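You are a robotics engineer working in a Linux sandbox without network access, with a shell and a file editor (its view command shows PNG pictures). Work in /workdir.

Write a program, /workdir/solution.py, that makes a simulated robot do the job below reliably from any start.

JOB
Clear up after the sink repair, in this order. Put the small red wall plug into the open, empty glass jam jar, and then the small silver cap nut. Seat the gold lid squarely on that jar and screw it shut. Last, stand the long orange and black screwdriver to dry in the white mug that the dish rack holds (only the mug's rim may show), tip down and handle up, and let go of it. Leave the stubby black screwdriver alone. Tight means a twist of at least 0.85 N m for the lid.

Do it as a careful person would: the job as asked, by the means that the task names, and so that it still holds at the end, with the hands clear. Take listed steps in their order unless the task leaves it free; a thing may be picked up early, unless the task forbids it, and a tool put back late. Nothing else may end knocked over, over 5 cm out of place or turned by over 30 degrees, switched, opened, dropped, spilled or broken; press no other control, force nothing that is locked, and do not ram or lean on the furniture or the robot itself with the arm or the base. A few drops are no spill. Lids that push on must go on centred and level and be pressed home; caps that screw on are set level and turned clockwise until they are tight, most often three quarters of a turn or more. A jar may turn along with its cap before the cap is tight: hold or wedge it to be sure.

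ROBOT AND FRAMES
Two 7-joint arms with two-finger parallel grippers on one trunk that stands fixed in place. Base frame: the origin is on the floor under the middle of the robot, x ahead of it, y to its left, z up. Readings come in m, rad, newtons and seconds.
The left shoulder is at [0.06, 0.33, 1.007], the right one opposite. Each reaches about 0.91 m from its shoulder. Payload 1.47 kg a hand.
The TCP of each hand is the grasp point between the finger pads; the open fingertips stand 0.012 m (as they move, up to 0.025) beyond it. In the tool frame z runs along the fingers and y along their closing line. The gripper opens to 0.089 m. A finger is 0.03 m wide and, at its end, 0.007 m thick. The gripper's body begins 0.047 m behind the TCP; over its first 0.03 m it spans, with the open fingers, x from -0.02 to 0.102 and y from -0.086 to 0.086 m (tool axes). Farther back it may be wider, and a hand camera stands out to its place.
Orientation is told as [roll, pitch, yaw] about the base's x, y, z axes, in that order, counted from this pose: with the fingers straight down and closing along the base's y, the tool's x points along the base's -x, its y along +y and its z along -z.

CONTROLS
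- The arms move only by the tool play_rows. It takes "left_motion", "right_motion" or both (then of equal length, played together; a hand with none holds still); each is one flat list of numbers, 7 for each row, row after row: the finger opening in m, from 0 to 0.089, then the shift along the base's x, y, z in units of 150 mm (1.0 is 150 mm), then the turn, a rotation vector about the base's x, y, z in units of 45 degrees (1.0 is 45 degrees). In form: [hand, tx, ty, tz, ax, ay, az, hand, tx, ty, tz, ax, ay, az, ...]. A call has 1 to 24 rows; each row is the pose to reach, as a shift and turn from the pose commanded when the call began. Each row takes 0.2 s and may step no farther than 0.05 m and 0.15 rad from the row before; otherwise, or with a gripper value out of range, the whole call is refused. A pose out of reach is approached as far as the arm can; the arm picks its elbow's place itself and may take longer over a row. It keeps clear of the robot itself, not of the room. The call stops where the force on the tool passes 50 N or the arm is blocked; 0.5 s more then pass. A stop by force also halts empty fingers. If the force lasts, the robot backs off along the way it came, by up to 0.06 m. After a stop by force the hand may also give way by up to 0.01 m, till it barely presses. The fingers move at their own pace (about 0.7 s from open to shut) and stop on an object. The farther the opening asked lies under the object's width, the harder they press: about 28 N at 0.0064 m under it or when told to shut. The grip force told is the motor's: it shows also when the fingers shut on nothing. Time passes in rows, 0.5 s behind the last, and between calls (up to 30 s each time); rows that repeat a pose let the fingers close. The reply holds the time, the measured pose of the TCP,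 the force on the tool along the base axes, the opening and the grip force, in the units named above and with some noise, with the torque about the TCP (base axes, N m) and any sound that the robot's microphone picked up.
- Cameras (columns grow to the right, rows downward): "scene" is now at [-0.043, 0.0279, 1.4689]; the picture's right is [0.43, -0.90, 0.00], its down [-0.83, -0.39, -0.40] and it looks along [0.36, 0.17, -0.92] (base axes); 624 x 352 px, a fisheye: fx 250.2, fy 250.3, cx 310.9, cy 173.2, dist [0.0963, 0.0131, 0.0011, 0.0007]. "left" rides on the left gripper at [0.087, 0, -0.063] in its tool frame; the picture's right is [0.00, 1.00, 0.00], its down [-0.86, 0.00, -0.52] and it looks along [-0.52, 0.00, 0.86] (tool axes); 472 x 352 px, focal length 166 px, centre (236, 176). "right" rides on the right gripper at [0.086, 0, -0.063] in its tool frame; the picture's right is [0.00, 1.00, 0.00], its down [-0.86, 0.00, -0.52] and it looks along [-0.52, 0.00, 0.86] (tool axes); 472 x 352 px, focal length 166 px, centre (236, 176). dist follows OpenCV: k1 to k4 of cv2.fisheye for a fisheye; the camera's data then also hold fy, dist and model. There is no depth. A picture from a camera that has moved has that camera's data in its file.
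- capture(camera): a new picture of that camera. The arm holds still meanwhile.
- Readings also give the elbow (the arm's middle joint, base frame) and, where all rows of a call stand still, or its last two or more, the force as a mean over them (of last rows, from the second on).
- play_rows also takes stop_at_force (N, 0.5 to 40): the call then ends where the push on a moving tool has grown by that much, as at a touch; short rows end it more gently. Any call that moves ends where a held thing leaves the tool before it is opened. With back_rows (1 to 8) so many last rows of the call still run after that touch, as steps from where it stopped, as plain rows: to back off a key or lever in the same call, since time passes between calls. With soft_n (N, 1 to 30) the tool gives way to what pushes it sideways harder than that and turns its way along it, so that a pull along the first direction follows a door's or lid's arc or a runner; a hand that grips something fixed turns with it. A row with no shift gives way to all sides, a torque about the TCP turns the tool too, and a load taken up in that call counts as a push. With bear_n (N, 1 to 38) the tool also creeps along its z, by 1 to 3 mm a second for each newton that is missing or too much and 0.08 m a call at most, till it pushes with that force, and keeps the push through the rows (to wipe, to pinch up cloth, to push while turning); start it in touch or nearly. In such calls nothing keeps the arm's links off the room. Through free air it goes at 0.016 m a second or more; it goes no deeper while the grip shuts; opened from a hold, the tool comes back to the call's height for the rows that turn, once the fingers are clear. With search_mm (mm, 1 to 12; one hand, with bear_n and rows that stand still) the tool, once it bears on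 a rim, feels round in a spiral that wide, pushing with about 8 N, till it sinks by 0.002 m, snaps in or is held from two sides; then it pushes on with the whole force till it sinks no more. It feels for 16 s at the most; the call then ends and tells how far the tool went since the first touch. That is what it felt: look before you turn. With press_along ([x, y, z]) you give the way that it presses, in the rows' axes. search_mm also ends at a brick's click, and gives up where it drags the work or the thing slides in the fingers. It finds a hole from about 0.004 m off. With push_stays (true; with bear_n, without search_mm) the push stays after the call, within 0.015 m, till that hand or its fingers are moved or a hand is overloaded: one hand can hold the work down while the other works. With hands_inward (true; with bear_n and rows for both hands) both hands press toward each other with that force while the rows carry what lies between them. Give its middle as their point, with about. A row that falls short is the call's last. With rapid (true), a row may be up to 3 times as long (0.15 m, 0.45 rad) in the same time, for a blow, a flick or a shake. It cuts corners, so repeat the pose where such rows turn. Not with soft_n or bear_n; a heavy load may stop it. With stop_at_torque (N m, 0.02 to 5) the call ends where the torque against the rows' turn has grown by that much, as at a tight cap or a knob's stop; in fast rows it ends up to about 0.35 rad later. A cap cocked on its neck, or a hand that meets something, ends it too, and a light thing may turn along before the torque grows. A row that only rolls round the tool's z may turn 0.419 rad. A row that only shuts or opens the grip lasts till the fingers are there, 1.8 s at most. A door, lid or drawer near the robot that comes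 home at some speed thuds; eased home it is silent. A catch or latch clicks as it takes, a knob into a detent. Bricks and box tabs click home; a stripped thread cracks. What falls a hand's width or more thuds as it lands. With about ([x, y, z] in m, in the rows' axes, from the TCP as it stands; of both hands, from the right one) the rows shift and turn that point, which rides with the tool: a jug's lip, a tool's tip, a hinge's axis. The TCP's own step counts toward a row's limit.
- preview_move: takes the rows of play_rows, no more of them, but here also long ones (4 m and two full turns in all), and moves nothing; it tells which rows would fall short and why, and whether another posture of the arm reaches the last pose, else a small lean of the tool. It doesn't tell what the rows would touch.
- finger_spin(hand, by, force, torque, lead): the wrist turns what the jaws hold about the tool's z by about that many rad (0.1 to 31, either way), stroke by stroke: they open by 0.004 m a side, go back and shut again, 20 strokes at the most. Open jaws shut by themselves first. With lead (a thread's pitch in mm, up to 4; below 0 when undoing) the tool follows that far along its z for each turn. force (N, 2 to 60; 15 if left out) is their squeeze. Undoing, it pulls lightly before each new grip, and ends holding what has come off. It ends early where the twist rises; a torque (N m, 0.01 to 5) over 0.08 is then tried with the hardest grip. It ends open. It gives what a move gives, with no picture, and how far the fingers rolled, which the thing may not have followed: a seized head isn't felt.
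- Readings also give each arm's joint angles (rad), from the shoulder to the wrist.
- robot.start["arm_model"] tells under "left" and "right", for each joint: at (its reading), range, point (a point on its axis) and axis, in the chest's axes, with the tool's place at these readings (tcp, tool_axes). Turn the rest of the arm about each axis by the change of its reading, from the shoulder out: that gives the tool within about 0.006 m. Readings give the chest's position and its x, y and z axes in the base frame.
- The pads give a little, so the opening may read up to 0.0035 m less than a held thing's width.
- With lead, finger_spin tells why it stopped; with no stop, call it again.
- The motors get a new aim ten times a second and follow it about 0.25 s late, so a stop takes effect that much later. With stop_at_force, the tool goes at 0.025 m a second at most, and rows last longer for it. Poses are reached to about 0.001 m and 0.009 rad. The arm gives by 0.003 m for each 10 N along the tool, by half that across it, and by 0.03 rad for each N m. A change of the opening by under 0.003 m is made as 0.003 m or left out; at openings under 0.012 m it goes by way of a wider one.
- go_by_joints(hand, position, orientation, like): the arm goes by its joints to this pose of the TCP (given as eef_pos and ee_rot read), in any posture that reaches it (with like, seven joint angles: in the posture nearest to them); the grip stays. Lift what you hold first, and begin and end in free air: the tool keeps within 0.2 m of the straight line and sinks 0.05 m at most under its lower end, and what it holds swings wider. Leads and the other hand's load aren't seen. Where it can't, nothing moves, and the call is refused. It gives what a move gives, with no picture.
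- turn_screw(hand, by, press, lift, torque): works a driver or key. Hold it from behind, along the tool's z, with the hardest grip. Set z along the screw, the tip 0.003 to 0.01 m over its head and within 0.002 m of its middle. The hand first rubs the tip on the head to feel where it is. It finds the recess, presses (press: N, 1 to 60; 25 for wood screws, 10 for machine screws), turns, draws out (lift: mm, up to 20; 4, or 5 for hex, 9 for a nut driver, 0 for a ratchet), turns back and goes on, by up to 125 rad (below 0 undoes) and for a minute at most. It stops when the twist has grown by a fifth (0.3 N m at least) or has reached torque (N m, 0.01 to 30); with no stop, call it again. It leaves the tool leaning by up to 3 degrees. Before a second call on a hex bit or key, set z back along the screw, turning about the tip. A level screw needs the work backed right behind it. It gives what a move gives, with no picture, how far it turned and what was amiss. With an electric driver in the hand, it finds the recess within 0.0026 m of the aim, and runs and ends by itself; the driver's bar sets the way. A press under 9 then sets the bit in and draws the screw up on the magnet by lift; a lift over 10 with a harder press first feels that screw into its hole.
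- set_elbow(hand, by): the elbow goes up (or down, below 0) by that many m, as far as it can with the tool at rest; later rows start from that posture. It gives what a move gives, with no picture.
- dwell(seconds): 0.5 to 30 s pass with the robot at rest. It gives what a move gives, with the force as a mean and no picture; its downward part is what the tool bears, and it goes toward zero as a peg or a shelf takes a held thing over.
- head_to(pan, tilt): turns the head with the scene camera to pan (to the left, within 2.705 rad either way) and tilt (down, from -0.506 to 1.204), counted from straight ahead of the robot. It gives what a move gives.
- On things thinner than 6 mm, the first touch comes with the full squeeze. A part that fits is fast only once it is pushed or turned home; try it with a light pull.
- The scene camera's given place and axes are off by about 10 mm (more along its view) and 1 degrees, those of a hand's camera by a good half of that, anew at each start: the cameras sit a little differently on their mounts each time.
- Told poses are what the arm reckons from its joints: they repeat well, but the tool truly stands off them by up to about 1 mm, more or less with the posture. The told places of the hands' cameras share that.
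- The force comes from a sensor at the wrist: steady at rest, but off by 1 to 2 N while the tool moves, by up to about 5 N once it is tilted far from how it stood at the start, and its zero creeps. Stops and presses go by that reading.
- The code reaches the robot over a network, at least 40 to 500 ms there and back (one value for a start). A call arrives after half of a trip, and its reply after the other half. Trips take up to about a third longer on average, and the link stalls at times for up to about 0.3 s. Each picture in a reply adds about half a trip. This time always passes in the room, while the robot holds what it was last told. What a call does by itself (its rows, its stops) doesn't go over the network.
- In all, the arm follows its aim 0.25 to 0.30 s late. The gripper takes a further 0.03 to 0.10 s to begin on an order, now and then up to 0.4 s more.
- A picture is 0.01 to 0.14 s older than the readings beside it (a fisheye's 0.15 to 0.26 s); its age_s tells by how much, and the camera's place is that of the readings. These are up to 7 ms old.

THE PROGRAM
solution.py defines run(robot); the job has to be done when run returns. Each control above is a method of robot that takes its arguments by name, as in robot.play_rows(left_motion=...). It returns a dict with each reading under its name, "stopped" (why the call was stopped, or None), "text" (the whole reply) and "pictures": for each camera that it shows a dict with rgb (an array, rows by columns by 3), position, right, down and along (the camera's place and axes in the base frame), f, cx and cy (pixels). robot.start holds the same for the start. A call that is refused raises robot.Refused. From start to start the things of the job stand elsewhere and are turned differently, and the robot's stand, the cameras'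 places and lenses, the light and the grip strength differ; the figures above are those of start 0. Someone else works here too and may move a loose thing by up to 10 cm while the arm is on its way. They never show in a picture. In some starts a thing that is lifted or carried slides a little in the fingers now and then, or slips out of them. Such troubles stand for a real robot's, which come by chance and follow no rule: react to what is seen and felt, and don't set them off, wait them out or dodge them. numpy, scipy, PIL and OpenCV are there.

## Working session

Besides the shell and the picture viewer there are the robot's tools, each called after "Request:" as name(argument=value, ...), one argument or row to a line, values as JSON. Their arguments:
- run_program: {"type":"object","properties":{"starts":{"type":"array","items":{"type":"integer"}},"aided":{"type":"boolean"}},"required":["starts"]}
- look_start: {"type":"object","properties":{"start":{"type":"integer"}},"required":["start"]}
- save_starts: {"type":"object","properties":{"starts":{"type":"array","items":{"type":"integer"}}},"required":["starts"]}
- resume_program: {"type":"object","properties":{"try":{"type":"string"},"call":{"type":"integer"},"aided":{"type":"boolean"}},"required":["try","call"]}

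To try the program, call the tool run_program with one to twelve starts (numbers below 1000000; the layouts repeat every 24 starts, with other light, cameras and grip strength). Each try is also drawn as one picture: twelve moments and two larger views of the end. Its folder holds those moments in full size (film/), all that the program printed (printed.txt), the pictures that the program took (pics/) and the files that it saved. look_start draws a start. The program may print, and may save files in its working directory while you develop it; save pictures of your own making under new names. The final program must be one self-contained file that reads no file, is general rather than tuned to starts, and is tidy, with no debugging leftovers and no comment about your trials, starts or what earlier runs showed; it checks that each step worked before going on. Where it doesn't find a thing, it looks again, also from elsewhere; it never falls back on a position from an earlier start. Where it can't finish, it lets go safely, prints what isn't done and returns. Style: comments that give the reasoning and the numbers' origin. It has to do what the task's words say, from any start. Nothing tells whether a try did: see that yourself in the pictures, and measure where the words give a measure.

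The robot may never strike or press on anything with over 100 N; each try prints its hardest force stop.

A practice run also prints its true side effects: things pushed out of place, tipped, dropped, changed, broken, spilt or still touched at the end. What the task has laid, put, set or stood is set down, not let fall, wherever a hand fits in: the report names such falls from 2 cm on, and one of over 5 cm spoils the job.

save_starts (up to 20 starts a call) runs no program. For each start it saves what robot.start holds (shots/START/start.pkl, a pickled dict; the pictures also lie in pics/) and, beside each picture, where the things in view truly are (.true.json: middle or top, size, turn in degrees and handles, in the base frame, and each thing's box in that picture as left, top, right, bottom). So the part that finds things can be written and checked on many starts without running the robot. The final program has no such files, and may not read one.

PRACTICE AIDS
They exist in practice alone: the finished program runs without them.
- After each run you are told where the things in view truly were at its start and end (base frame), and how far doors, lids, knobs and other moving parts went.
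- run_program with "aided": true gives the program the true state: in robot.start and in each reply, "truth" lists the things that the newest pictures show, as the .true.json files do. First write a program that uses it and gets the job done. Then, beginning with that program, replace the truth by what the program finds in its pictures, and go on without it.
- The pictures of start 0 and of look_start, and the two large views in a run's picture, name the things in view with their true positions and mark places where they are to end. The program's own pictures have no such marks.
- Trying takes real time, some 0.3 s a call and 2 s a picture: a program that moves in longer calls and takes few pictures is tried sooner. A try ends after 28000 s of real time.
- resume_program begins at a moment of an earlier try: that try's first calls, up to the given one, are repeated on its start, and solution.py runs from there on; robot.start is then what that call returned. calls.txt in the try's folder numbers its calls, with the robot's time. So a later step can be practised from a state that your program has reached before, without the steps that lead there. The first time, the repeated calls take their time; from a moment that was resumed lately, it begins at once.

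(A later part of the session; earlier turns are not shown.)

```bash
cd /workdir; cat dev/src/p0_head.py dev/src/p1_*.py
```

```text
"""Clear up after the sink repair.

The wall plug and then the cap nut go into the jam jar, the lid is screwed on while
the other hand holds the jar, and the long screwdriver is stood in the rack's mug.

Everything is found with the two hand cameras, which are first calibrated on the
counter's wood grain. Each grasp and each move is chosen against a rough solid model
of the robot, the furniture and the things seen. Choices are ranked by costs, on a scale
where 1 is a clear drawback. Units are m, rad and N; places are in the base frame unless
they are called local (tool frame).
"""
import itertools
from collections import namedtuple
from functools import partial

import cv2
import numpy as np
from scipy.optimize import least_squares
from scipy.spatial.transform import Rotation

X, Y, UP = np.eye(3)
FINGERS_DOWN = np.diag([-1.0, 1.0, -1.0])   # tool axes at roll = pitch = yaw = 0
WIDE_OPEN = 0.089
COUNTER_GUESS = 0.93    # a usual counter height; the calibration starts from it


class Trouble(Exception):
    """A step did not work out; the message says what was seen or felt."""


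# ---------------------------------------------------------------- geometry

def turn(axis, angle):
    return Rotation.from_rotvec(np.multiply(axis, angle)).as_matrix()


def unit(vectors):
    return vectors / np.linalg.norm(vectors, axis=-1, keepdims=True)


def heading(angle):
    return np.array([np.cos(angle), np.sin(angle), 0.0])


def bearing(vector):
    return np.arctan2(vector[1], vector[0])


def either_way(step, count):
    return [0] + [sign * k * step for k in range(1, count + 1) for sign in (1, -1)]


def apart(a, b):
    """Level distance between two places."""
    return np.hypot(a[0] - b[0], a[1] - b[1])


def downward(yaw, pitch=0.0, roll=0.0):
    """Tool axes with the camera looking toward yaw; pitch swings the fingers that way."""
    return turn(UP, yaw) @ turn(Y, -pitch) @ turn(X, roll) @ FINGERS_DOWN


def level(yaw, dip=0.0):
    """Tool axes with the fingers toward yaw, dip under the level, and the camera on top."""
    return downward(yaw + np.pi, dip - np.pi / 2)


class Pose:
    """A place p and axes R (as columns)."""

    def __init__(self, p, R):
        self.p, self.R = np.array(p, float), np.array(R, float)

    def moved(self, shift):
        return Pose(self.p + shift, self.R)

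    def backed(self, length):
        return self.moved(-length * self.R[:, 2])

    def turned(self, rotation, about=None):
        about = self.p if about is None else about
        return Pose(about + rotation @ (self.p - about), rotation @ self.R)

    def to_base(self, local):
        return self.p + np.asarray(local) @ self.R.T

    def to_local(self, points):
        return (np.asarray(points) - self.p) @ self.R

    def step_to(self, other):
        """The shift and the rotation vector that lead to another pose."""
        return other.p - self.p, Rotation.from_matrix(other.R @ self.R.T).as_rotvec()

    def is_near(self, other, length, angle):
        shift, twist = self.step_to(other)
        return np.linalg.norm(shift) < length and np.linalg.norm(twist) < angle


class Solid(namedtuple("Solid", "x y bottom top radius half_x half_y yaw", defaults=(0, 0, 0))):
    """An upright prism on a rounded rectangle: a box, a cylinder or a lying rod."""

    @classmethod
    def box(cls, x0, x1, y0, y1, bottom, top):
        return cls((x0 + x1) / 2, (y0 + y1) / 2, bottom, top, 0, (x1 - x0) / 2, (y1 - y0) / 2)

    def distance(self, points):
        local = np.abs((points - [self.x, self.y, 0]) @ turn(UP, self.yaw))
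        side = np.hypot(np.maximum(local[..., 0] - self.half_x, 0),
                        np.maximum(local[..., 1] - self.half_y, 0)) - self.radius
        height = np.maximum(self.bottom - points[..., 2], points[..., 2] - self.top)
        return np.hypot(np.maximum(side, 0), np.maximum(height, 0))


# ---------------------------------------------------------------- the robot's shape

def finger_reach(opening):
    """How far the fingertips stand beyond the TCP.

    Each finger rides on a 55 mm link: 12 mm when open, 25 mm when nearly shut.
    """
    return np.sqrt(0.055 ** 2 - (opening / 2 - 0.009) ** 2) - 0.030


def hand_balls(opening):
    """Balls (local x, y, z, radius) that cover the gripper; the pads' 12 come first."""
    tip, face = finger_reach(opening), opening / 2
    sides = (-1, 1)
    balls = [(x, s * (face + 0.004), tip - back, 0.004)
             for s in sides for x in (-0.011, 0.011) for back in (0.004, 0.016, 0.028)]
    # A finger thickens toward its joint, 26 mm outside the pad and 61 mm behind the tip.
    # The knuckle bulges to the stated 86 mm when open and swings in as the fingers shut.
    knuckle = 0.045 + 0.35 * opening
    for s, x in itertools.product(sides, (-0.006, 0.006)):
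        balls += [(x, s * (face + 0.008), tip - 0.040, 0.009),
                  (x, s * (face + 0.016), tip - 0.051, 0.009),
                  (x, s * (face + 0.026), tip - 0.061, 0.010),
                  (x, s * knuckle, tip - 0.076, 0.011),
                  (x, s * (knuckle - 0.018), -0.075, 0.014)]
    balls += [(0, y, -0.067, 0.021) for y in (-0.03, -0.01, 0.01, 0.03)]
    balls += [(0, y, z, 0.036) for y in (-0.018, 0.018) for z in (-0.098, -0.125)]
    # Two 30 mm cubes: the camera on its stalk, and a box on the body's other side.
    balls += [(x + dx, dy, z + dz, 0.013) for x, z in ((0.087, -0.062), (-0.039, -0.097))
              for dx, dy, dz in itertools.product((-0.006, 0.006), repeat=3)]
    balls += [(0.045, 0, -0.1, 0.012), (0.065, 0, -0.082, 0.012)]
    return np.array(balls)


PADS = 12


class Arm:
    """Kinematics of one arm, for many postures at once, from the robot's own model."""

    def __init__(self, model, chest):
        self.at = np.array(model["at"])
        self.low, self.high = np.array(model["range"]).T
        self.points = chest.to_base(model["point"])
        self.axes = np.array(model["axis"]) @ chest.R.T
        self.axes /= np.linalg.norm(self.axes, axis=1)[:, None]
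        tool_axes = Rotation.from_matrix(chest.R @ np.array(model["tool_axes"]).T).as_matrix()
        self.tool = Pose(chest.to_base(model["tcp"]), tool_axes)
        shoulder, _, _, elbow, wrist, _, flange = self.points
        forearm = self.axes[4] * (self.axes[4] @ (wrist - elbow))
        # (link, centre, radius): upper arm, elbow, forearm, the wrist's housing, the flange.
        balls = [(2, shoulder + f * (elbow - shoulder), 0.07) for f in (0, 0.33, 0.66, 1)]
        balls += [(3, wrist - f * forearm, 0.05) for f in (0.9, 0.7, 0.5)]
        balls += [(4, wrist - f * forearm + s * self.axes[5], 0.045)
                  for f in (0.3, 0.15, 0) for s in (-0.04, 0.04)]
        balls += [(5, flange - back * self.tool.R[:, 2], 0.043) for back in (0, 0.04, 0.08, 0.11)]
        self.ball_links, self.ball_centres, self.ball_radii = map(np.array, zip(*balls))

    def links(self, q):
        """Rotation and shift of each link since the model's readings."""
        joints = Rotation.from_rotvec(((q - self.at)[..., None] * self.axes).reshape(-1, 3))
        joints = joints.as_matrix().reshape(len(q), 7, 3, 3)
        R, t, rotations, shifts = np.eye(3), 0.0, [], []
        for i, point in enumerate(self.points):
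            after = R @ joints[:, i]
            R, t = after, t + R @ point - after @ point
            rotations.append(R)
            shifts.append(t)
        return np.stack(rotations, 1), np.stack(shifts, 1)

    def forward(self, q):
        """TCP places, tool axes and Jacobians (a turn counts as its sweep at 0.3 m)."""
        R, t = self.links(q)
        tcp = R[:, 6] @ self.tool.p + t[:, 6]
        axes = np.einsum("nkij,kj->nki", R, self.axes)
        levers = tcp[:, None] - np.einsum("nkij,kj->nki", R, self.points) - t
        jacobian = np.concatenate([np.cross(axes, levers), 0.3 * axes], 2).transpose(0, 2, 1)
        return tcp, R[:, 6] @ self.tool.R, jacobian

    def pose_at(self, q):
        tcp, axes, _ = self.forward(q[None])
        return Pose(tcp[0], axes[0])

    def solve(self, goals, seeds, steps=12, easing=0):
        """Damped least squares from each seed to its goal: the postures, and which got there.

        In the first `easing` steps the spare joint is used to get away from the joints' ends.
        """
        places, axes = np.array([g.p for g in goals]), np.array([g.R for g in goals])
        q = np.array(seeds, float)
        for k in range(easing + steps):
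            tcp, R, J = self.forward(q)
            miss = np.c_[places - tcp,
                         0.3 * Rotation.from_matrix(axes @ R.transpose(0, 2, 1)).as_rotvec()]
            ease = (np.clip(q, self.low + 0.55, self.high - 0.55) - q)[..., None] * (k < easing)
            Jt = J.transpose(0, 2, 1)
            damped = J @ Jt + 2e-4 * np.eye(6)
            step = ease + Jt @ np.linalg.solve(damped, miss[..., None] - J @ ease)
            q += step[..., 0] * 0.4 / np.maximum(np.abs(step).max(1), 0.4)
            if k < easing:
                q[:, ::2] = (q[:, ::2] + np.pi) % (2 * np.pi) - np.pi
        return q, np.linalg.norm(miss, axis=1) < 5e-4

    def seeds(self, goal):
        """Elbow-up postures facing the goal, with the three rolling joints spread out."""
        swing = bearing(goal.p - self.points[0]) * self.axes[0, 2]     # at 0 it faces ahead
        return [(swing - q3, 0, q3, 1.7, q5, 1.2, q7) for q3, q5, q7 in
                itertools.product((-0.9, 0, 0.9), (-2.2, 0, 2.2), (-2, 0, 2))]

    def strain(self, q):
        """0 for an easy posture, growing near a joint's end or a stretched arm; inf past them."""
        room = np.minimum(q - self.low, self.high - q).min(1)
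        agility = np.linalg.svd(self.forward(q)[2], compute_uv=False)[:, -1]
        strain = (3 * np.maximum(0.4 - room, 0) + 20 * np.maximum(0.09 - agility, 0)
                  + 0.25 * np.abs(q[:, 2]) + 0.15 * np.abs(q[:, 4])
                  + 2 * np.maximum(0.45 - np.abs(q[:, 5]), 0))   # a straight wrist is ambiguous
        # The elbow stays up and in front, and bent: at 0.5 rad the arm is about straight.
        usual = ((np.abs(q[:, 0] - 0.6) < 2.1) & (q[:, 1] > -1.3) & (np.abs(q[:, 2]) < 2)
                 & (q[:, 3] > 0.5))
        return np.where((room > 0.1) & usual, strain, np.inf)

    def balls(self, q, carried):
        """Centres and radii of the hand's balls (local, as given) and the arm's."""
        R, t = self.links(q)
        links = np.r_[np.full(len(carried), 6), self.ball_links]
        centres = np.r_[self.tool.to_base(carried[:, :3]), self.ball_centres]
        return (np.einsum("nkij,kj->nki", R[:, links], centres) + t[:, links],
                np.r_[carried[:, 3], self.ball_radii])


# ---------------------------------------------------------------- moving a hand

Plan = namedtuple("Plan", "cost poses way option")   # way: the postures up to the first pose
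Load = namedtuple("Load", "name pose width grasp")      # a held thing, with its local pose


class Hand:
    """One arm with its gripper. `room` has the robot, the latest reply and the solids."""

    def __init__(self, room, name):
        self.room, self.name, self.other = room, name, None
        start = room.robot.start
        self.arm = Arm(start["arm_model"][name],
                       Pose(start["chest position"], np.transpose(start["chest axes"])))
        self.shoulder = self.arm.points[0]
        self.side = np.sign(self.shoulder[1])
        self.asked = self.width
        self.mount = np.zeros(6)    # the camera's mounting error
        self.load = None
        self.way_out = []           # poses that lead from a tight place back to free air

    def reading(self, key):
        return np.array(self.room.reply[f"{self.name}_{key}"], float)

    @property
    def pose(self):
        R = Rotation.from_euler("xyz", self.reading("ee_rot")).as_matrix() @ FINGERS_DOWN
        return Pose(self.reading("eef_pos"), R)

    @property
    def posture(self):
        return self.reading("joint angles")

    @property
    def width(self):
        return float(np.clip(self.reading("grip_width"), 0, WIDE_OPEN))

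    def shape(self, opening=None, loaded=True):
        """The local balls of the gripper and of what it holds."""
        balls = [hand_balls(self.width if opening is None else opening)]
        for first, last, radius, _ in SHAPES[self.load.name] if self.load and loaded else []:
            centres = self.load.pose.to_base(strip(first, last, 0)[::3])
            balls.append(np.c_[centres, np.full(len(centres), radius)])
        return np.concatenate(balls)

    def carrying(self, pose):
        """The hand's pose that gives its load this pose."""
        R = pose.R @ self.load.pose.R.T
        return Pose(pose.p - R @ self.load.pose.p, R)

    def clearance(self, q, shape, ignore=(), touching=False):
        """The least gap, in each posture, to the room's solids and to the other arm.

        With `touching` the pads are meant to come down to the counter.
        """
        centres, radii = self.arm.balls(q, shape)
        gaps = self.room.gaps(centres, ignore) - radii
        over = self.room.counter().distance(centres) - radii
        if touching:
            over[:, :PADS] = np.inf
        others, other_radii = self.other.arm.balls(self.other.posture[None], self.other.shape())
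        between = np.linalg.norm(centres[:, :, None] - others[0], axis=3) - other_radii
        # go_by_joints wants some 45 mm between the links of the two arms.
        links = len(self.arm.ball_radii)
        between[:, -links:, -links:] -= 0.04
        return np.minimum(np.minimum(gaps, over), between.min(2) - radii).min(1)

    def postures_for(self, options, shape, least, ignore, touching, stay):
        """Each posture from which an option can be carried out, as (cost, posture, option)."""
        tries = [(option, seed) for option in options
                 for seed in [self.posture] + ([] if stay else self.arm.seeds(option[1][0]))]
        q, good = self.arm.solve([option[1][0] for option, _ in tries],
                                 [seed for _, seed in tries], easing=0 if stay else 35)
        good &= np.isfinite(self.arm.strain(q))
        kept, q = [option for (option, _), ok in zip(tries, good) if ok], q[good]
        if not kept:
            return []
        onward, strain, gap = q, np.zeros(len(q)), np.full(len(q), np.inf)
        for k in range(len(kept[0][1])):
            onward, good = self.arm.solve([option[1][k] for option in kept], onward)
            strain = np.maximum(strain, np.where(good, self.arm.strain(onward), np.inf))
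            gap = np.minimum(gap, self.clearance(onward, shape, ignore, touching))
        # A gap of 25 mm is ample for the pictures' errors and the roughness of the model.
        costs = (np.array([option[0] for option in kept]) + strain
                 + np.where(gap > least, 50 * np.maximum(0.025 - gap, 0), np.inf)
                 + np.abs(q - self.posture) @ ([0.06] * 6 + [0.03]))
        return [found for found in zip(costs, q, kept) if np.isfinite(found[0])]

    def plan(self, options, opening=None, least=0.012, ignore=(), touching=False, stay=False):
        """The best of the options (cost, poses, ...), or None.

        The arm goes to an option's first pose by its joints and through the others in
        straight lines. Tight gaps, strained joints and a long way add to the cost. With
        `touching` the pads and the load are meant to meet something. With `stay` the arm
        keeps its present posture.
        """
        shape, found, room = self.shape(opening, loaded=not touching), [], self.room
        # The hand's own gap needs no posture, so it weeds out options cheaply.
        options = [(cost + room.shake * room.dice.random(), poses, *rest)
                   for cost, poses, *rest in options if least < min(
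                       (room.gaps(pose.to_base(shape[:, :3]), ignore) - shape[:, 3]).min()
                       for pose in poses)]
        options.sort(key=lambda option: option[0])
        for first in range(0, len(options), 12):
            if found and found[0][0] <= options[first][0]:
                break
            found += self.postures_for(options[first:first + 12], shape, least, ignore,
                                       touching, stay)
            found.sort(key=lambda each: each[0])
        for _ in range(4):      # where no way leads to the best posture, try unlike ones
            if not found:
                break
            cost, posture, option = found[0]
            way = [posture] if stay else self.route(posture)
            if way:
                return Plan(cost, option[1], way, option)
            found = [each for each in found if np.abs(each[1] - posture).max() > 0.5]
        return None

    def way_is_clear(self, q0, q1, least, bounds):
        """Whether the joints can go straight from q0 to q1, as go_by_joints takes them."""
        q = np.linspace(q0, q1, int(np.abs(q1 - q0).max() / 0.04) + 3)
        tcp = self.arm.forward(q)[0]
        # go_by_joints refuses a way that strays 0.2 m from the line or sinks by 0.05 m.
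        strays = np.linalg.norm(tcp - np.linspace(tcp[0], tcp[-1], len(q)), axis=1).max()
        sinks = min(tcp[0, 2], tcp[-1, 2]) - tcp[:, 2].min()
        if strays > 0.16 or sinks > 0.035 or np.any(tcp != np.clip(tcp, *bounds)):
            return False
        gap = self.clearance(q, self.shape())
        # The ends may be tighter than the way between them.
        travelled = np.abs(q - q0).max(1)
        allowed = np.minimum(gap[0] + 0.02 * travelled, gap[-1] + 0.02 * travelled[::-1])
        return bool(np.all(gap >= np.minimum(least, allowed - 0.003)))

    def join(self, here, goal, least, bounds):
        """Grow a tree of clear ways from each end, through random postures, till they meet."""
        clear = partial(self.way_is_clear, least=least, bounds=bounds)
        if clear(here, goal):
            return [goal]
        dice, spreads = self.room.dice, np.linspace(0.08, 0.7, 600)[:, None]
        q = here + dice.random((600, 1)) * (goal - here) + dice.normal(0, spreads, (600, 7))
        tcp = self.arm.forward(q)[0]
        q = q[np.all(tcp == np.clip(tcp, *bounds), 1) & np.isfinite(self.arm.strain(q))]
        trees = [[here]], [[goal]]
        for stop in q[self.clearance(q, self.shape()) > least + 0.01]:
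            ways = []
            for tree in trees:
                nearest = sorted(tree[1:], key=lambda way: np.linalg.norm(way[-1] - stop))[:2]
                ways.append(next((way + [stop] for way in tree[:1] + nearest
                                  if clear(way[-1], stop)), None))
                tree += filter(None, ways[-1:])
            if all(ways):
                way = ways[0] + ways[1][-2::-1]
                for k in range(len(way) - 2, 0, -1):    # leave out the stops not needed
                    if clear(way[k - 1], way[k + 1]):
                        del way[k]
                return way[1:]
        return None

    def route(self, goal):
        """The postures by which to reach the goal posture, or None if no way is found."""
        ends = self.arm.forward(np.array([self.posture, goal]))[0]
        # A load is carried low and without wide swings where that can be done, so that
        # it lands on the counter and stays there if it slips.
        carefully = [(0.02, 0.04), (0.012, 0.08)] if self.load else [(0.025, 1.0)]
        ways = (self.join(self.posture, goal, least, (ends.min(0) - leeway, ends.max(0) + leeway))
                for least, leeway in carefully + [(0.012, 1.0)])
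        return next(filter(None, ways), None)

    def swing_to(self, q, halvings=3):
        """Go straight to a posture. A way that the robot refuses whole is taken in halves."""
        pose = self.arm.pose_at(q)
        angles = Rotation.from_matrix(pose.R @ FINGERS_DOWN).as_euler("xyz")
        try:
            stopped = self.room.call("go_by_joints", hand=self.name, position=pose.p.tolist(),
                                     orientation=angles.tolist(), like=q.tolist())
        except Trouble:
            if not halvings:
                raise
            for part in ((self.posture + q) / 2, q):
                self.swing_to(part, halvings - 1)
            return
        self.check_load()
        if stopped:
            raise Trouble(f"the {self.name} arm was stopped: {stopped}")

    def follow(self, plan):
        """Go to a plan's first pose."""
        if plan is None:
            raise Trouble(f"the {self.name} hand has no room or reach for its next pose")
        for q in plan.way:
            self.swing_to(q)

    def line(self, goal, step=0.03, swing=0.12, hold=0, **stops):
        """Move straight, by at most `step` and `swing` a row. Returns why it stopped early.

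        `hold` more rows stand still at the end, which makes the force reading a mean.
        """
        while True:
            shift, twist = self.pose.step_to(goal)
            count = int(max(np.linalg.norm(shift) / step, np.linalg.norm(twist) / swing)) + 1
            parts = [k / count for k in range(1, min(count, 24 - hold) + 1)]
            rows = [[self.asked, *(part * shift / 0.15), *(part * twist / (np.pi / 4))]
                    for part in parts + parts[-1:] * hold]
            stopped = self.room.call(
                "play_rows", **{f"{self.name}_motion": np.ravel(rows).tolist()}, **stops)
            self.check_load()
            if "out of reach" in self.room.reply["text"]:
                return stopped or "out of reach"
            if stopped or parts[-1] == 1:
                return stopped

    def move(self, goal, **how):
        """Move straight where nothing is expected in the way."""
        stopped = self.line(goal, **how)
        if stopped:
            raise Trouble(f"the {self.name} hand did not get through: {stopped}")

    def feel(self, goal, before=0.006, beyond=0.008, force=3.0):
        """Come up to a pose at which a touch is due. Returns how much later it came, or None.

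        A stop acts 0.25 s late, so the stretch round the goal is taken at 7 mm a second.
        """
        length = np.linalg.norm(goal.p - self.pose.p)
        way = (goal.p - self.pose.p) / length
        touched = (length > before + 0.002
                   and self.line(goal.moved(-before * way), 0.01, stop_at_force=force)
                   or self.line(goal.moved(beyond * way), 0.0014, stop_at_force=force))
        return (self.pose.p - goal.p) @ way if touched and touched != "out of reach" else None

    def withdraw(self):
        """Leave a tight place by the way that was noted on going in."""
        while self.way_out:
            self.line(self.way_out[0], step=0.015)
            self.way_out.pop(0)

    def check_load(self):
        """The thing is lost if the fingers shut well past its thinner ends (3/4 of its width)."""
        if self.load and self.width < 0.6 * self.load.width:
            name, self.load = self.load.name, None
            self.room.lose(name, self.pose.p)
            raise Trouble(f"the {name} slipped out of the fingers")

    def grip(self, opening):
        """Set the fingers; a single row lasts until they are there."""
        self.asked = float(np.clip(opening, 0, WIDE_OPEN))
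        self.room.call("play_rows", **{f"{self.name}_motion": [self.asked] + [0.0] * 6})
        return self.width

    def look(self, above=0.0):
        """A picture, in which the parts of the robot that are higher than `above` are masked."""
        picture = self.room.robot.capture(camera=self.name)["pictures"][self.name]
        own = self.shape(loaded=False)
        others, other_radii = self.other.arm.balls(self.other.posture[None], self.other.shape())
        centres = np.r_[self.pose.to_base(own[:, :3]), others[0]]
        radii = np.r_[own[:, 3], other_radii]
        high = centres[:, 2] > above
        return View(picture, self.mount, self.room.top, (centres[high], radii[high]))

    def look_from(self, options):
        """A picture from the best of these poses, or None. Empty fingers open, to hide less."""
        self.room.park(self.other)
        plan = self.plan(options, None if self.load else WIDE_OPEN, 0.015)
        if plan is None:
            return None
        self.follow(plan)
        if not self.load and self.asked < WIDE_OPEN:
            self.grip(WIDE_OPEN)
        return self.look()
```

```bash
cd /workdir; cat dev/src/p2_*.py dev/src/p3_*.py
```

```text
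# ---------------------------------------------------------------- pictures

def ramp(values, none, full):
    """0 at `none`, 1 at `full` and beyond, straight in between."""
    return np.clip((values - none) / (full - none), 0, 1)


def blur(image, sigma):
    return cv2.GaussianBlur(np.float32(image), (0, 0), sigma)


def grid(x0, x1, y0, y1, z, cell):
    """The points of a level grid; rows run along x and columns along y."""
    x, y = np.meshgrid(np.arange(x0, x1, cell), np.arange(y0, y1, cell), indexing="ij")
    return np.stack([x, y, np.full_like(x, z)], -1)


class View:
    """One hand-camera picture with its geometry and colours.

    Colours are logs of channel ratios, taken relative to the counter's wood in the same
    picture. That cancels each camera's own brightness and colour cast.
    """

    def __init__(self, picture, mount, top, robot_balls):
        axes = np.transpose([picture["right"], picture["down"], picture["along"]])
        self.told = Pose(picture["position"], Rotation.from_matrix(axes).as_matrix())
        self.f = picture["f"]
        self.centre = np.array([picture["cx"], picture["cy"]]) - 0.5
        self.remount(mount)
        logs = np.log(np.float32(picture["rgb"]) + 8)    # + 8 tames the grain in the dark
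        pixels = np.stack(np.indices(logs.shape[:2])[::-1], -1)
        self.open = np.float32(~self.hidden(pixels, *robot_balls))
        red, yellow = logs[..., 0] - logs[..., 1], logs[..., 1] - logs[..., 2]
        light = logs.mean(2)
        # Wood is brownish under any cast, and fills most of the counter's front strip.
        x, y, _ = np.moveaxis(self.on_plane(pixels, top), -1, 0)
        wood = ((self.open > 0) & (red > 0.1) & (red < 0.6) & (yellow > 0) & (yellow < 0.7)
                & (x > 0.3) & (x < 0.8) & (np.abs(y) < 0.6))
        usual = (0.24, 0.25, np.median(light) + 0.4)    # for a picture with no wood in it
        red, yellow, light = (c - (np.median(c[wood]) if wood.sum() > 2000 else u)
                              for c, u in zip((red, yellow, light), usual))
        self.light = light
        self.wood = self.open * (ramp(np.abs(red), 0.2, 0.12) * ramp(light, -1.3, -0.9)
                                 * ramp(np.abs(yellow), 0.3, 0.2))
        # As (red, yellow): the plug is (0.66, -0.12), the orange handle (0.26, 0.12),
        # gold (-0.02, 0.63) and anything grey (-0.2, -0.3). Each map is 0 on wood.
        self.colours = {name: np.float32(self.open * image) for name, image in {
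            "red": ramp(np.minimum(red, red - yellow), 0.1, 0.55),
            "orange": (ramp(np.minimum(red, red + yellow), 0.05, 0.25)
                       * ramp(red - yellow, 0.6, 0.4)),
            "gold": ramp(yellow - 1.1 * red, 0.1, 0.5),
            "gilt": ramp(yellow - 1.1 * red, 0.0, 0.3),
            "grey": ramp(-red - yellow, 0.0, 0.5),
            "steel": ramp(-red - yellow, 0.0, 0.5) * ramp(light, -1.3, -0.7),
            "black": ramp(-red - yellow, 0.05, 0.35) * ramp(light, -0.1, -0.45),
            "white": ramp(logs.min(2), 3.0, 5.5) * ramp(np.ptp(logs, axis=2), 0.55, 0.3),
            "open": 1.0}.items()}
        self.colours["other"] = np.float32(1 - self.wood)

    def remount(self, mount):
        """Correct the told pose by a shift and a rotation vector in the camera's axes."""
        self.pose = Pose(self.told.to_base(mount[:3]), self.told.R @ turn(mount[3:6], 1))

    def rays(self, pixels):
        flat = (pixels - self.centre) / self.f
        return np.concatenate([flat, np.ones_like(flat[..., :1])], -1) @ self.pose.R.T

    def on_plane(self, pixels, z):
        rays = self.rays(pixels)
        return self.pose.p + rays * (z - self.pose.p[2]) / np.minimum(rays[..., 2:], -1e-3)

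    def project(self, points):
        local = self.pose.to_local(points)
        return self.centre + self.f * local[..., :2] / np.maximum(local[..., 2:], 1e-4)

    def hidden(self, pixels, centres, radii):
        """Which pixels show the robot itself (worked out for every second pixel)."""
        rays = self.rays(pixels[::2, ::2])
        rays /= np.linalg.norm(rays, axis=-1, keepdims=True)
        toward = centres - self.pose.p
        far = np.linalg.norm(toward, axis=1)
        seen = far > radii + 0.012      # leaves out the camera's own box
        limit = np.sqrt(far[seen] ** 2 - (radii[seen] + 0.003) ** 2)
        hit = np.uint8((np.float32(rays) @ np.float32(toward[seen].T) > limit).any(-1))
        hit = cv2.morphologyEx(hit, cv2.MORPH_CLOSE, np.ones((9, 9)))
        return cv2.resize(hit, pixels.shape[1::-1]) > 0

    def at(self, image, points):
        """An image's values where the points (rows by columns by 3) show; 0 outside it."""
        pixels = np.float32(np.clip(self.project(points), -9, 9999))
        return cv2.remap(np.float32(image), pixels[..., 0], pixels[..., 1], cv2.INTER_LINEAR)

    def covers(self, points):
        """Which points are in plain view. Beyond 55 degrees from straight down, things smear."""
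        offsets = points - self.pose.p
        return ((np.hypot(offsets[..., 0], offsets[..., 1]) < -1.45 * offsets[..., 2])
                & (self.at(self.open, points) > 0.5))


def matched_patches(first, second, usable, search):
    """Pairs of (row, column) at which two level maps show the same 21-cell patch of grain."""
    edge = 11 + search
    mask = np.zeros_like(usable)
    mask[edge:-edge, edge:-edge] = usable[edge:-edge, edge:-edge]
    corners = cv2.goodFeaturesToTrack(first, 60, 0.01, 10, mask=mask, blockSize=15)
    for col, row in ([] if corners is None else corners[:, 0].astype(int)):
        fit = cv2.matchTemplate(second[row - edge + 1:row + edge, col - edge + 1:col + edge],
                                first[row - 10:row + 11, col - 10:col + 11], cv2.TM_CCOEFF_NORMED)
        i, j = np.unravel_index(fit.argmax(), fit.shape)
        if fit[i, j] < 0.72 or min(i, j) == 0 or max(i, j) == 2 * search:
            continue
        # A paraboloid through the peak gives fractions of a cell. Straight grain has a
        # flat peak along the grain, and tells nothing.
        n = fit[i - 1:i + 2, j - 1:j + 2]
        slope = np.array([n[2, 1] - n[0, 1], n[1, 2] - n[1, 0]]) / 2
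        mixed = (n[0, 2] + n[2, 0] - n[0, 0] - n[2, 2]) / 4
        bend = np.array([[2 * n[1, 1] - n[0, 1] - n[2, 1], mixed],
                         [mixed, 2 * n[1, 1] - n[1, 0] - n[1, 2]]])
        if np.linalg.eigvalsh(bend)[0] > 0.01:
            yield (row, col), (row + i - search, col + j - search) + np.linalg.solve(bend, slope)


def calibrate(views, top):
    """A camera's mounting error and the counter's height, from views of the wood grain.

    With both right, all views agree on where each patch of grain lies. Returns them
    with the number of patches that agree to a millimetre.
    """
    cell, guess, agreeing = 0.00125, np.r_[np.zeros(6), top], 0
    # The told pose may be 10 mm and a degree off, so the first search is wide.
    for search in (20, 6, 3):
        points = grid(0.28, 0.78, -0.55, 0.4, guess[6], cell)
        maps, usable, pairs = [], [], []
        for view in views:
            view.remount(guess)
            grain = view.at(view.light, points)
            maps.append(blur(grain, 1) - blur(grain, 5))
            wood = cv2.morphologyEx(view.wood, cv2.MORPH_CLOSE, np.ones((3, 3)))
            usable.append(cv2.erode(np.uint8(view.at(wood, points) > 0.3), np.ones((25, 25))))
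        for a, b in itertools.combinations(range(len(views)), 2):
            found = list(matched_patches(maps[a], maps[b], usable[a] & usable[b], search))
            if found:
                places = points[0, 0] + np.pad(np.array(found) * cell, ((0, 0), (0, 0), (0, 1)))
                pairs.append([(views[k], views[k].project(places[:, side]))
                              for side, k in enumerate((a, b))])
        if not pairs:
            break

        def misses(x):
            for view in views:
                view.remount(x)
            return 1000 * np.concatenate([(a.on_plane(pa, x[6]) - b.on_plane(pb, x[6]))[:, :2]
                                          for (a, pa), (b, pb) in pairs]).ravel()

        guess = least_squares(misses, guess, loss="cauchy" if agreeing else "soft_l1",
                              f_scale=0.7, x_scale=0.01).x
        agreeing = int((np.hypot(*misses(guess).reshape(-1, 2).T) < 1).sum())
    return guess[:6], guess[6], agreeing


# ---------------------------------------------------------------- finding things

def strip(x0, x1, *ys, rod=0.0):
    """Points every 3 mm along lines from x0 to x1, draped over a rod of that radius."""
    xs = np.linspace(x0, x1, int(round(abs(x1 - x0) / 0.003)) + 1)
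    return np.array([(x, y, np.sqrt(max(rod ** 2 - y ** 2, 0))) for x in xs for y in ys])


def arcs(count, *radii):
    """Circles of points, cut into `count` sectors."""
    angles = np.linspace(0, 2 * np.pi, 48, endpoint=False).reshape(count, -1) + 0.06
    return [np.array([r * heading(a) for a in sector for r in radii]) for sector in angles]


class Stencil:
    """How a thing looks: patches that have more of some colour than the places beside them.

    A cue is (colour, usual contrast, the patch's points, sets of points beside it). All
    contrasts must show, so the edge of something bigger does not pass for the thing.
    """

    def __init__(self, height, yaws, least, *cues):
        self.height, self.yaws, self.least, self.cues = height, yaws, least, cues
        self.points = np.concatenate([points for cue in cues for points in cue[2:]])
        self.reach = np.linalg.norm(self.points, axis=1).max()

    def score(self, mean):
        """From 0 to 1, given a function for the mean of a colour over some points."""
        contrasts = []
        for colour, usual, patch, *besides in self.cues:
            inner = mean(colour, patch)
            contrasts += [np.tanh(np.maximum(inner - mean(colour, beside), 1e-3) / usual)
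                          for beside in besides]
        # The harmonic mean, as that is ruled by the weakest contrast.
        shown = ramp(mean("open", self.points), 0.5, 0.9)
        return shown / np.mean(1 / np.array(contrasts), 0)

    def scores(self, view, places, axes):
        """The score for the thing at each of these places, with these axes."""
        if len(self.yaws) > 1:      # a rod: its stencil rolls round to face the camera
            side = unit(np.cross(view.pose.p - places, axes[..., 0]))
            axes = np.stack([axes[..., 0], side, np.cross(axes[..., 0], side)], -1)
        return self.score(lambda colour, points: view.at(
            view.colours[colour], places[:, None] + points @ axes.transpose(0, 2, 1)).mean(1))

    def search(self, view, points, allowed):
        """The best level pose (x, y, yaw) on a grid of points."""
        cell = points[1, 0, 0] - points[0, 0, 0]
        half = int(self.reach / cell) + 1
        edges = [cell * (np.arange(2 * half + 2) - half - 0.5)] * 2
        maps = {colour: view.at(view.colours[colour], points)
                for colour in {"open", *(cue[0] for cue in self.cues)}}
        best = (-1.0,)
        for yaw in self.yaws:
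            def mean(colour, own):
                kernel = np.histogramdd((own @ turn(UP, yaw).T)[:, :2], edges)[0] / len(own)
                return cv2.filter2D(maps[colour], -1, kernel, borderType=cv2.BORDER_CONSTANT)

            scores = self.score(mean) * allowed
            at = np.unravel_index(scores.argmax(), scores.shape)
            best = max(best, (scores[at], *points[at][:2], yaw))
        return np.array(best[1:])

    def refine(self, view, posed, guess, spans):
        """Climb to the best numbers near `guess`; `posed` turns them into places and axes."""
        offsets = np.array(list(itertools.product(
            *[np.linspace(-span, span, 5) if span else [0] for span in spans])))
        for zoom in (1, 1, 0.6, 0.4, 0.25):
            tried = guess + zoom * offsets
            scores = self.scores(view, *posed(tried))
            # The mean of the near-best is the middle of a flat top.
            weights = np.exp((scores - scores.max()) / (0.02 * zoom ** 2))
            guess = weights @ tried / weights.sum()
        return guess, float(self.scores(view, *posed(guess[None]))[0])

    def find(self, view, points, allowed=1.0):
        """The likeliest place for the thing, lying level at the grid's height."""
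        z = points[0, 0, 2]

        def posed(values):
            return np.c_[values[:, :2], np.full(len(values), z)], turn(values[:, 2:], UP)

        # The search is flat, so it is off by more the higher the stencil is draped.
        span = 0.003 + 0.25 * self.points[:, 2].max()
        (x, y, yaw), score = self.refine(view, posed, self.search(view, points, allowed),
                                         (span, span, 0.1 if len(self.yaws) > 1 else 0))
        return Sight(np.array([x, y, z]), yaw, score)

    def near(self, view, top, place, within):
        """The thing's sight no farther than `within` from a place, or None."""
        (x, y), reach = place[:2], within + self.reach
        points = grid(x - reach, x + reach, y - reach, y + reach, top + self.height, 0.002)
        sight = self.find(view, points, apart(points.T, place).T < within)
        return sight if sight.score > self.least else None


Sight = namedtuple("Sight", "p yaw score")
ALL_ROUND = np.radians(np.arange(0, 360, 10))

# Sizes as measured on the things themselves. Heights count from the counter.
JAR_HEIGHT, LID_HEIGHT, LID_SEAT = 0.098, 0.015, 0.088     # the lid's foot sinks to its seat
MUG_HEIGHT, MUG_FLOOR = 0.121, 0.033
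DRIVER_TIP = 0.158      # from the middle of the black grip, which is the driver's origin

# Each thing as rods along its own x: (from, to, radius, height).
SHAPES = {
    "driver": [(-0.027, 0.042, 0.017, 0.032), (0.060, 0.156, 0.004, 0.020)],
    "stubby": [(-0.010, 0.010, 0.019, 0.034), (0.030, 0.064, 0.004, 0.021)],
    "jar": [(0, 0, 0.038, LID_SEAT + LID_HEIGHT)],
    "lid": [(0, 0, 0.0325, LID_HEIGHT)],
    "plug": [(-0.015, 0.015, 0.005, 0.010)],
    "nut": [(0, 0, 0.010, 0.016)],
}

STENCILS = {
    # Along x: orange cap, black grip, orange collar, steel shaft.
    "driver": Stencil(
        0.015, ALL_ROUND, 0.58,
        ("black", 0.7, strip(-0.027, 0.027, -0.01, 0, 0.01, rod=0.015),
         strip(-0.024, 0.024, 0.019, 0.024), strip(-0.024, 0.024, -0.019, -0.024),
         strip(0.031, 0.040, -0.005, 0.005, rod=0.012)),
        ("orange", 0.6, strip(0.031, 0.055, -0.007, 0, 0.007, rod=0.011),
         strip(0.033, 0.054, -0.018, 0.018), strip(0.066, 0.075, -0.008, 0.008)),
        ("orange", 0.5, strip(-0.037, -0.031, -0.008, 0, 0.008, rod=0.015),
         strip(-0.027, -0.021, -0.008, 0, 0.008, rod=0.016)),
        ("other", 0.3, strip(0.070, 0.150, -0.001, 0.001), strip(0.070, 0.150, -0.008, 0.008))),
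    "stubby": Stencil(
        0.016, ALL_ROUND[::2], 0.6,
        ("black", 0.7, strip(-0.018, 0.018, -0.01, 0, 0.01), *arcs(3, 0.034, 0.040)),
        ("other", 0.8, strip(-0.018, 0.018, -0.01, 0, 0.01), *arcs(8, 0.042, 0.048)),
        ("other", 0.4, strip(0.036, 0.06, -0.001, 0.001), strip(0.042, 0.06, -0.012, 0.012))),
    # The glass hardly shows, but the thin gilt collar round its neck does.
    "jar": Stencil(0.0816, [0.0], 0.4, *[("gilt", 0.5, *sector) for sector in zip(
        arcs(3, 0.030, 0.0315), arcs(3, 0.024, 0.026), arcs(3, 0.036, 0.038))]),
    # The lid's shaded side counts less than its top, so its outline centres 3/4 of the way up.
    "lid": Stencil(0.0115, [0.0], 0.55, (
        "gold", 0.8, arcs(1, 0.012, 0.024, 0.029, 0.031)[0], *arcs(6, 0.034, 0.036, 0.042))),
    "plug": Stencil(0.004, ALL_ROUND[:18], 0.6, (
        "red", 0.7, strip(-0.018, 0.018, -0.002, 0.002), strip(-0.018, 0.018, 0.008, 0.011),
        strip(-0.018, 0.018, -0.008, -0.011), strip(0.023, 0.029, 0), strip(-0.023, -0.029, 0))),
    # Bare wood all round tells the nut from a screwdriver's shaft or a bowl's rim.
    "nut": Stencil(0.006, [0.0], 0.52,
                   ("steel", 0.8, arcs(1, 0.003, 0.006, 0.008)[0], *arcs(2, 0.014, 0.018)),
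                   ("other", 0.8, arcs(1, 0.003, 0.006, 0.008)[0], *arcs(12, 0.017, 0.021))),
    # The rack's rail may hide the near third of the rim, so only the far sectors count.
    "mug": Stencil(MUG_HEIGHT, [0.0], 0.8, *[("white", 0.3, *sector) for sector in zip(
        arcs(8, 0.037, 0.0395), arcs(8, 0.043, 0.046)) if sector[0][:, 0].max() > 0.001]),
}

# A thing that lies against another has no bare wood beside it, so a second search asks less.
CROWDED = {
    "driver": Stencil(0.015, ALL_ROUND, 0.62, *STENCILS["driver"].cues[1:3], (
        "black", 0.7, strip(-0.027, 0.027, -0.01, 0, 0.01, rod=0.015),
        strip(0.031, 0.040, -0.005, 0.005, rod=0.012))),
    "nut": Stencil(0.006, [0.0], 0.55, (
        "steel", 0.8, arcs(1, 0.003, 0.006, 0.008)[0], *arcs(6, 0.013, 0.016))),
}

LID_ON_JAR = Stencil(LID_SEAT + STENCILS["lid"].height, [0.0], 0.55, *STENCILS["lid"].cues)

# In the jar things lean on each other and on the glass, so only a spot of colour is asked for.
IN_JAR = {
    "plug": Stencil(0.008, [0.0], 0.5,
                    ("red", 0.5, *arcs(1, 0.001, 0.003), *arcs(1, 0.010, 0.014))),
    "nut": Stencil(0.010, [0.0], 0.62,
                   ("steel", 0.5, *arcs(1, 0.002, 0.005, 0.007), *arcs(3, 0.012, 0.015))),
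}

# Of a driver in the mug, the rack lets only the handle's end show: its cap, with the black
# grip under it and no more orange round it.
HANDLE_END = Stencil(0.0, ALL_ROUND, 0.85, (
    "orange", 0.5, strip(-0.039, -0.030, -0.009, 0, 0.009, rod=0.014),
    strip(-0.018, -0.009, -0.008, 0, 0.008, rod=0.016), strip(-0.039, -0.030, 0.021, 0.025),
    strip(-0.039, -0.030, -0.021, -0.025), strip(-0.062, -0.056, -0.008, 0, 0.008)))
```

```bash
cd /workdir; cat dev/src/p4_*.py
```

```text
# ---------------------------------------------------------------- the room

CAMERA = np.array([0.087, 0.0, -0.063])     # in the tool frame
REACH_DOWN = 0.76       # the arm's 0.91 m, less what a hand that points down takes away
RAIL_HEIGHT = 0.158     # of the rack's basket

# The furniture as boxes (x0, x1, y0, y1, bottom, top), measured from the middle of the
# mug and from the counter, and rounded outward.
FURNITURE = [
    (-0.107, -0.05, -0.215, 0.02, 0, 0.156),    # the caddy on the rack's front
    (-0.072, 0.3, -0.285, 0.14, 0, 0.025),      # the rack's tray
    (-0.06, 0.3, -0.285, 0.14, 0, RAIL_HEIGHT),     # its basket
    (-0.03, 0.3, -0.29, -0.245, 0, 0.195),      # its two handles
    (-0.03, 0.3, 0.10, 0.145, 0, 0.195),
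    (0.04, 0.3, -0.02, 0.10, 0, 0.222),         # the green beaker
    (0.15, 1, -2, 2, 0, 1),                     # the board and the wall
    (0.04, 0.3, -1.0, -0.285, 0, 0.36),         # the utensils and the jars beside them
    (-0.08, 0.3, 0.25, 0.5, 0, 0.34),           # the tap
    (-0.14, 1, -2, 2, 0.49, 2),                 # the wall cupboard with its handles
]
BOWLS = [(-0.08, -0.455, 0.058, 0.072), (-0.05, -0.653, 0.07, 0.085)]   # x, y, top, radius
FRONT_EDGE, SINK_EDGE = -0.40, 0.13     # x of the counter's edge and y of the sink's, likewise

# Poses (TCP, yaw, pitch, roll) over the counter's front strip for the left hand, mirrored
# for the right. Turning about all three axes is what shows a camera's mounting error.
SURVEY = [((0.50, 0.15, 0.24), 0.1, 0, 0), ((0.47, 0.12, 0.19), 0.3, -0.1, -0.4),
          ((0.49, 0.04, 0.21), 1.3, -0.1, 0), ((0.47, 0.04, 0.20), 2.6, -0.2, 0),
          ((0.49, 0.12, 0.23), 3.2, -0.45, 0), ((0.49, 0.08, 0.21), 4.4, -0.1, 0)]


def camera_at(place, axes):
    return Pose(place - axes @ CAMERA, axes)


class Room:
    """What is known of the room, and the looking that keeps it known."""

    def __init__(self, robot):
        self.robot, self.reply = robot, robot.start
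        self.top = COUNTER_GUESS
        self.mug = None             # the middle of its rim; the furniture counts from it
        self.surveyed = False
        self.stencils = dict(STENCILS)
        self.loose = set(SHAPES)    # what should be standing or lying on the counter
        self.things = {}            # the latest sight of each of those
        self.doubted = {name: [] for name in SHAPES}    # places where it then was not
        self.dropped = {}           # where a thing left the fingers, till it is found again
        self.tried = []             # grasping poses that have failed since the last good grasp
        self.dice = np.random.default_rng(0)
        self.shake = 0.0            # noise on the options' costs, so that a new try differs
        self.left, self.right = self.hands = Hand(self, "left"), Hand(self, "right")
        self.left.other, self.right.other = self.right, self.left

    def call(self, control, **arguments):
        """Run a control; returns why it stopped early, or None."""
        try:
            self.reply = getattr(self.robot, control)(**arguments)
        except self.robot.Refused as refusal:
            raise Trouble(f"{control} was refused: {refusal}") from None
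        return self.reply["stopped"]

    def counter(self):
        # The door under the counter stands ajar, about 6 cm out from the edge.
        edge = 0.25 if self.mug is None else self.mug[0] + FRONT_EDGE - 0.06
        return Solid.box(edge, 2, -2, 2, 0, self.top)

    def furniture(self):
        if self.mug is None:    # until the rack is found, keep to the counter's front strip
            return [Solid.box(0.595, 2, -2, 2, 0, 3)]
        x, y, z = *self.mug[:2], self.top
        return ([Solid.box(*np.add(box, (x, x, y, y, z, z))) for box in FURNITURE]
                + [Solid(x + dx, y + dy, 0, z + top, radius) for dx, dy, top, radius in BOWLS])

    def solids_of(self, name):
        sight = self.things[name]
        return [Solid(*(sight.p + (first + last) / 2 * heading(sight.yaw))[:2], 0,
                      self.top + height, radius, (last - first) / 2, 0, sight.yaw)
                for first, last, radius, height in SHAPES[name]]

    def gaps(self, points, ignore=()):
        """Each point's distance to the nearest solid, apart from the counter."""
        solids = self.furniture() + [Solid.box(-0.2, 0.02, -0.08, 0.08, 0, 1.56),   # the head
                                     Solid.box(-0.1, 0.17, -0.45, 0.45, 0, 0.76)]   # the trunk
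        solids += [s for name in self.things if name not in ignore for s in self.solids_of(name)]
        if not self.surveyed or "jar" not in self.things:
            solids.append(Solid.box(0.3, 2, -0.6, 0.35, 0, self.top + 0.105))
        return np.min([solid.distance(points) for solid in solids], 0)

    def spot(self, name, view, near=None):
        """The thing's sight in one picture: close to `near`, or anywhere on the open counter."""
        stencil, (x, y, _) = self.stencils[name], self.mug
        cell = 0.004 if name in ("driver", "stubby") else 0.0025
        if near is None:
            area = x - 0.48, x + 0.1, y - 0.75, y + 0.32
        else:
            area = np.repeat(near[:2], 2) + np.tile([-1, 1], 2) * (stencil.reach + 0.025)
        points = grid(*area, self.top + stencil.height, cell)
        # What shows beyond the counter's edge would spoil a stencil that reaches over it.
        allowed = (view.covers(points) & (points[..., 0] > x + FRONT_EDGE + 0.017)
                   & (points[..., 1] < y + SINK_EDGE + 0.03))
        if near is not None:
            allowed &= np.linalg.norm(points - near, axis=-1) < 0.022
        # What has twice turned out not to be the thing only looks like it.
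        allowed &= sum(apart(points.T, place).T < 0.02 for place in self.doubted[name]) < 2
        # A thing cannot be inside the furniture, or inside something bigger.
        by_size = list(SHAPES)
        bigger = [other for other in by_size[:by_size.index(name)] if other in self.things]
        low = points * [1, 1, 0] + self.top * UP
        margin = 0.016 if stencil is STENCILS["nut"] else 0.003     # a shaft is steel too
        for solid in self.furniture() + [s for other in bigger for s in self.solids_of(other)]:
            allowed[allowed] &= solid.distance(low[allowed]) > margin
        if near is None and "jar" in bigger:    # a glint on its glass would pass for the nut
            rise = (view.pose.p - low) / (view.pose.p[2] - self.top)
            for height in (0.03, 0.06, 0.09):
                allowed &= self.solids_of("jar")[0].distance(low + height * rise) > 0
        if not allowed.any():
            return None
        sight = stencil.find(view, points, allowed)
        # It takes more to believe in a new place than to bear out a known one.
        return sight if sight.score > stencil.least - 0.12 * (near is not None) else None

    def notice(self, view, wanted=None):
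        """Bring what one picture shows up to date; returns whether it shows the wanted thing."""
        seen = set()
        for name in [name for name in SHAPES if name in self.loose]:
            old = self.things.get(name)
            sight = old and self.spot(name, view, old.p)
            if sight:
                # An obstacle keeps its best sight; a target needs the latest.
                self.things[name] = sight if name == wanted or sight.score > old.score else old
            elif not old or view.covers(old.p[None, None]):
                sight = self.spot(name, view)
                if sight and (not old or name == wanted or sight.score > 0.7):
                    self.things[name] = sight
            if sight:
                seen.add(name)
        return wanted in seen

    def park(self, hand):
        """Take a hand out to its side, clear of the counter and of the other arm's work."""
        place = np.array([0.33, 0.52 * hand.side, self.top + 0.27])
        if np.linalg.norm(hand.pose.p - place) > 0.03:
            hand.follow(hand.plan([(0, [Pose(place, downward(yaw))]) for yaw in ALL_ROUND[::4]]))

    def calibrate(self, hand):
        """Look over the counter with one hand and calibrate its camera; returns the views."""
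        self.park(hand.other)
        side, views = hand.side, []
        # The things lie around the middle and to the right; on the left the sink begins.
        middle = np.array([0, 0 if side > 0 else -0.08, self.top])
        for shift in (0, -0.05 * Y * side, -0.04 * X):
            for place, yaw, pitch, roll in SURVEY:
                place = middle + shift + np.multiply(place, (1, side, 1))
                plan = hand.plan([
                    (abs(off), [Pose(place, downward(side * yaw + off, pitch, side * roll))])
                    for off in either_way(0.25, 2)])
                if plan and plan.cost < 1.5:
                    hand.follow(plan)
                    views.append(hand.look())
            mount, top, agreeing = calibrate(views, self.top)
            if agreeing >= 60:      # many times the seven unknowns
                hand.mount, self.top = mount, top
                return views
        raise Trouble(f"the {hand.name} camera could not be calibrated on the counter")

    def find_mug(self):
        """Find the mug from afar, over the rack's rail, from two places that must agree."""
        hand, sights = self.left, []
        for y, height in ((0.10, 0.42), (0.25, 0.42), (-0.02, 0.45), (0.17, 0.47), (0.33, 0.45)):
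            pose = camera_at(np.array([0.52, y, self.top + height]), level(-0.3, 0.6))
            hand.follow(hand.plan([(0, [pose])]))
            sight = STENCILS["mug"].find(
                hand.look(), grid(0.6, 1.0, -0.25, 0.5, self.top + MUG_HEIGHT, 0.002))
            if sight.score > STENCILS["mug"].least:
                if any(apart(sight.p, earlier.p) < 0.012 for earlier in sights):
                    self.mug = sight.p
                    return
                sights.append(sight)
        raise Trouble("the mug was not found")

    def survey(self):
        views = self.calibrate(self.left)
        self.find_mug()
        views += self.calibrate(self.right)
        for name in SHAPES:
            # Trust the place that most pictures agree on, and the best picture of it.
            sights = [sight for sight in (self.spot(name, view) for view in views) if sight]
            if sights:
                self.things[name] = max(sights, key=lambda sight: sight.score + sum(
                    other.score for other in sights if apart(other.p, sight.p) < 0.012))
        self.surveyed = True

    def look_down(self, place, height):
        """A picture from straight over a place, as (hand, view), or None if out of reach."""
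        # A hand with a load does the looking itself rather than wait beyond the counter.
        for hand in ([hand for hand in self.hands if hand.load]
                     or sorted(self.hands, key=lambda hand: apart(hand.pose.p, place))):
            # At a pitch of -0.5 the camera looks straight down.
            view = apart(hand.shoulder, place) < REACH_DOWN and hand.look_from([
                (pitch + 0.5, [camera_at([*place[:2], self.top + height], downward(yaw, pitch))])
                for yaw in ALL_ROUND[::3] for pitch in (-0.5, -0.25, 0)])
            if view:
                return hand, view
        return None

    def where(self, name):
        """The thing's sight. If none is known, search the counter from its last place outward."""
        if name in self.things:
            return self.things[name]
        x, y, _ = self.mug
        last = self.dropped.get(name, ([(x - 0.25, y - 0.25)] + self.doubted[name])[-1])
        spots = [(min(last[0], x - 0.17), last[1])] + [
            (x + dx, y + dy) for dx in (-0.21, -0.33) for dy in (0, -0.16, -0.32, -0.48, -0.64)]
        # From 0.32 m the nut is 9 pixels wide, and the pictures overlap by more than half.
        for place in sorted(spots, key=lambda place: apart(place, last)):
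            looked = self.look_down(place, 0.32)
            if looked and self.notice(looked[1], name):
                self.dropped.pop(name, None)
                return self.things[name]
        self.doubted[name] = []
        self.stencils[name] = CROWDED.get(name, self.stencils[name])
        raise Trouble(f"the {name} was not found")

    def doubt(self, name):
        """Forget a place at which the thing has turned out not to be."""
        self.doubted[name].append(self.things.pop(name).p)

    def lose(self, name, place):
        """Note that a thing left the fingers here; where it came to rest is yet to be seen."""
        self.loose.add(name)
        self.dropped[name] = place

    def fell_near(self, name, place):
        """Whether a thing left the fingers so near a place that it may be there now."""
        return name in self.dropped and apart(self.dropped[name], place) < 0.08

    def account_for(self, name):
        """Note that a thing is off the counter: in a hand, or where the job wants it."""
        self.loose.discard(name)
        self.things.pop(name, None)
        self.dropped.pop(name, None)
```

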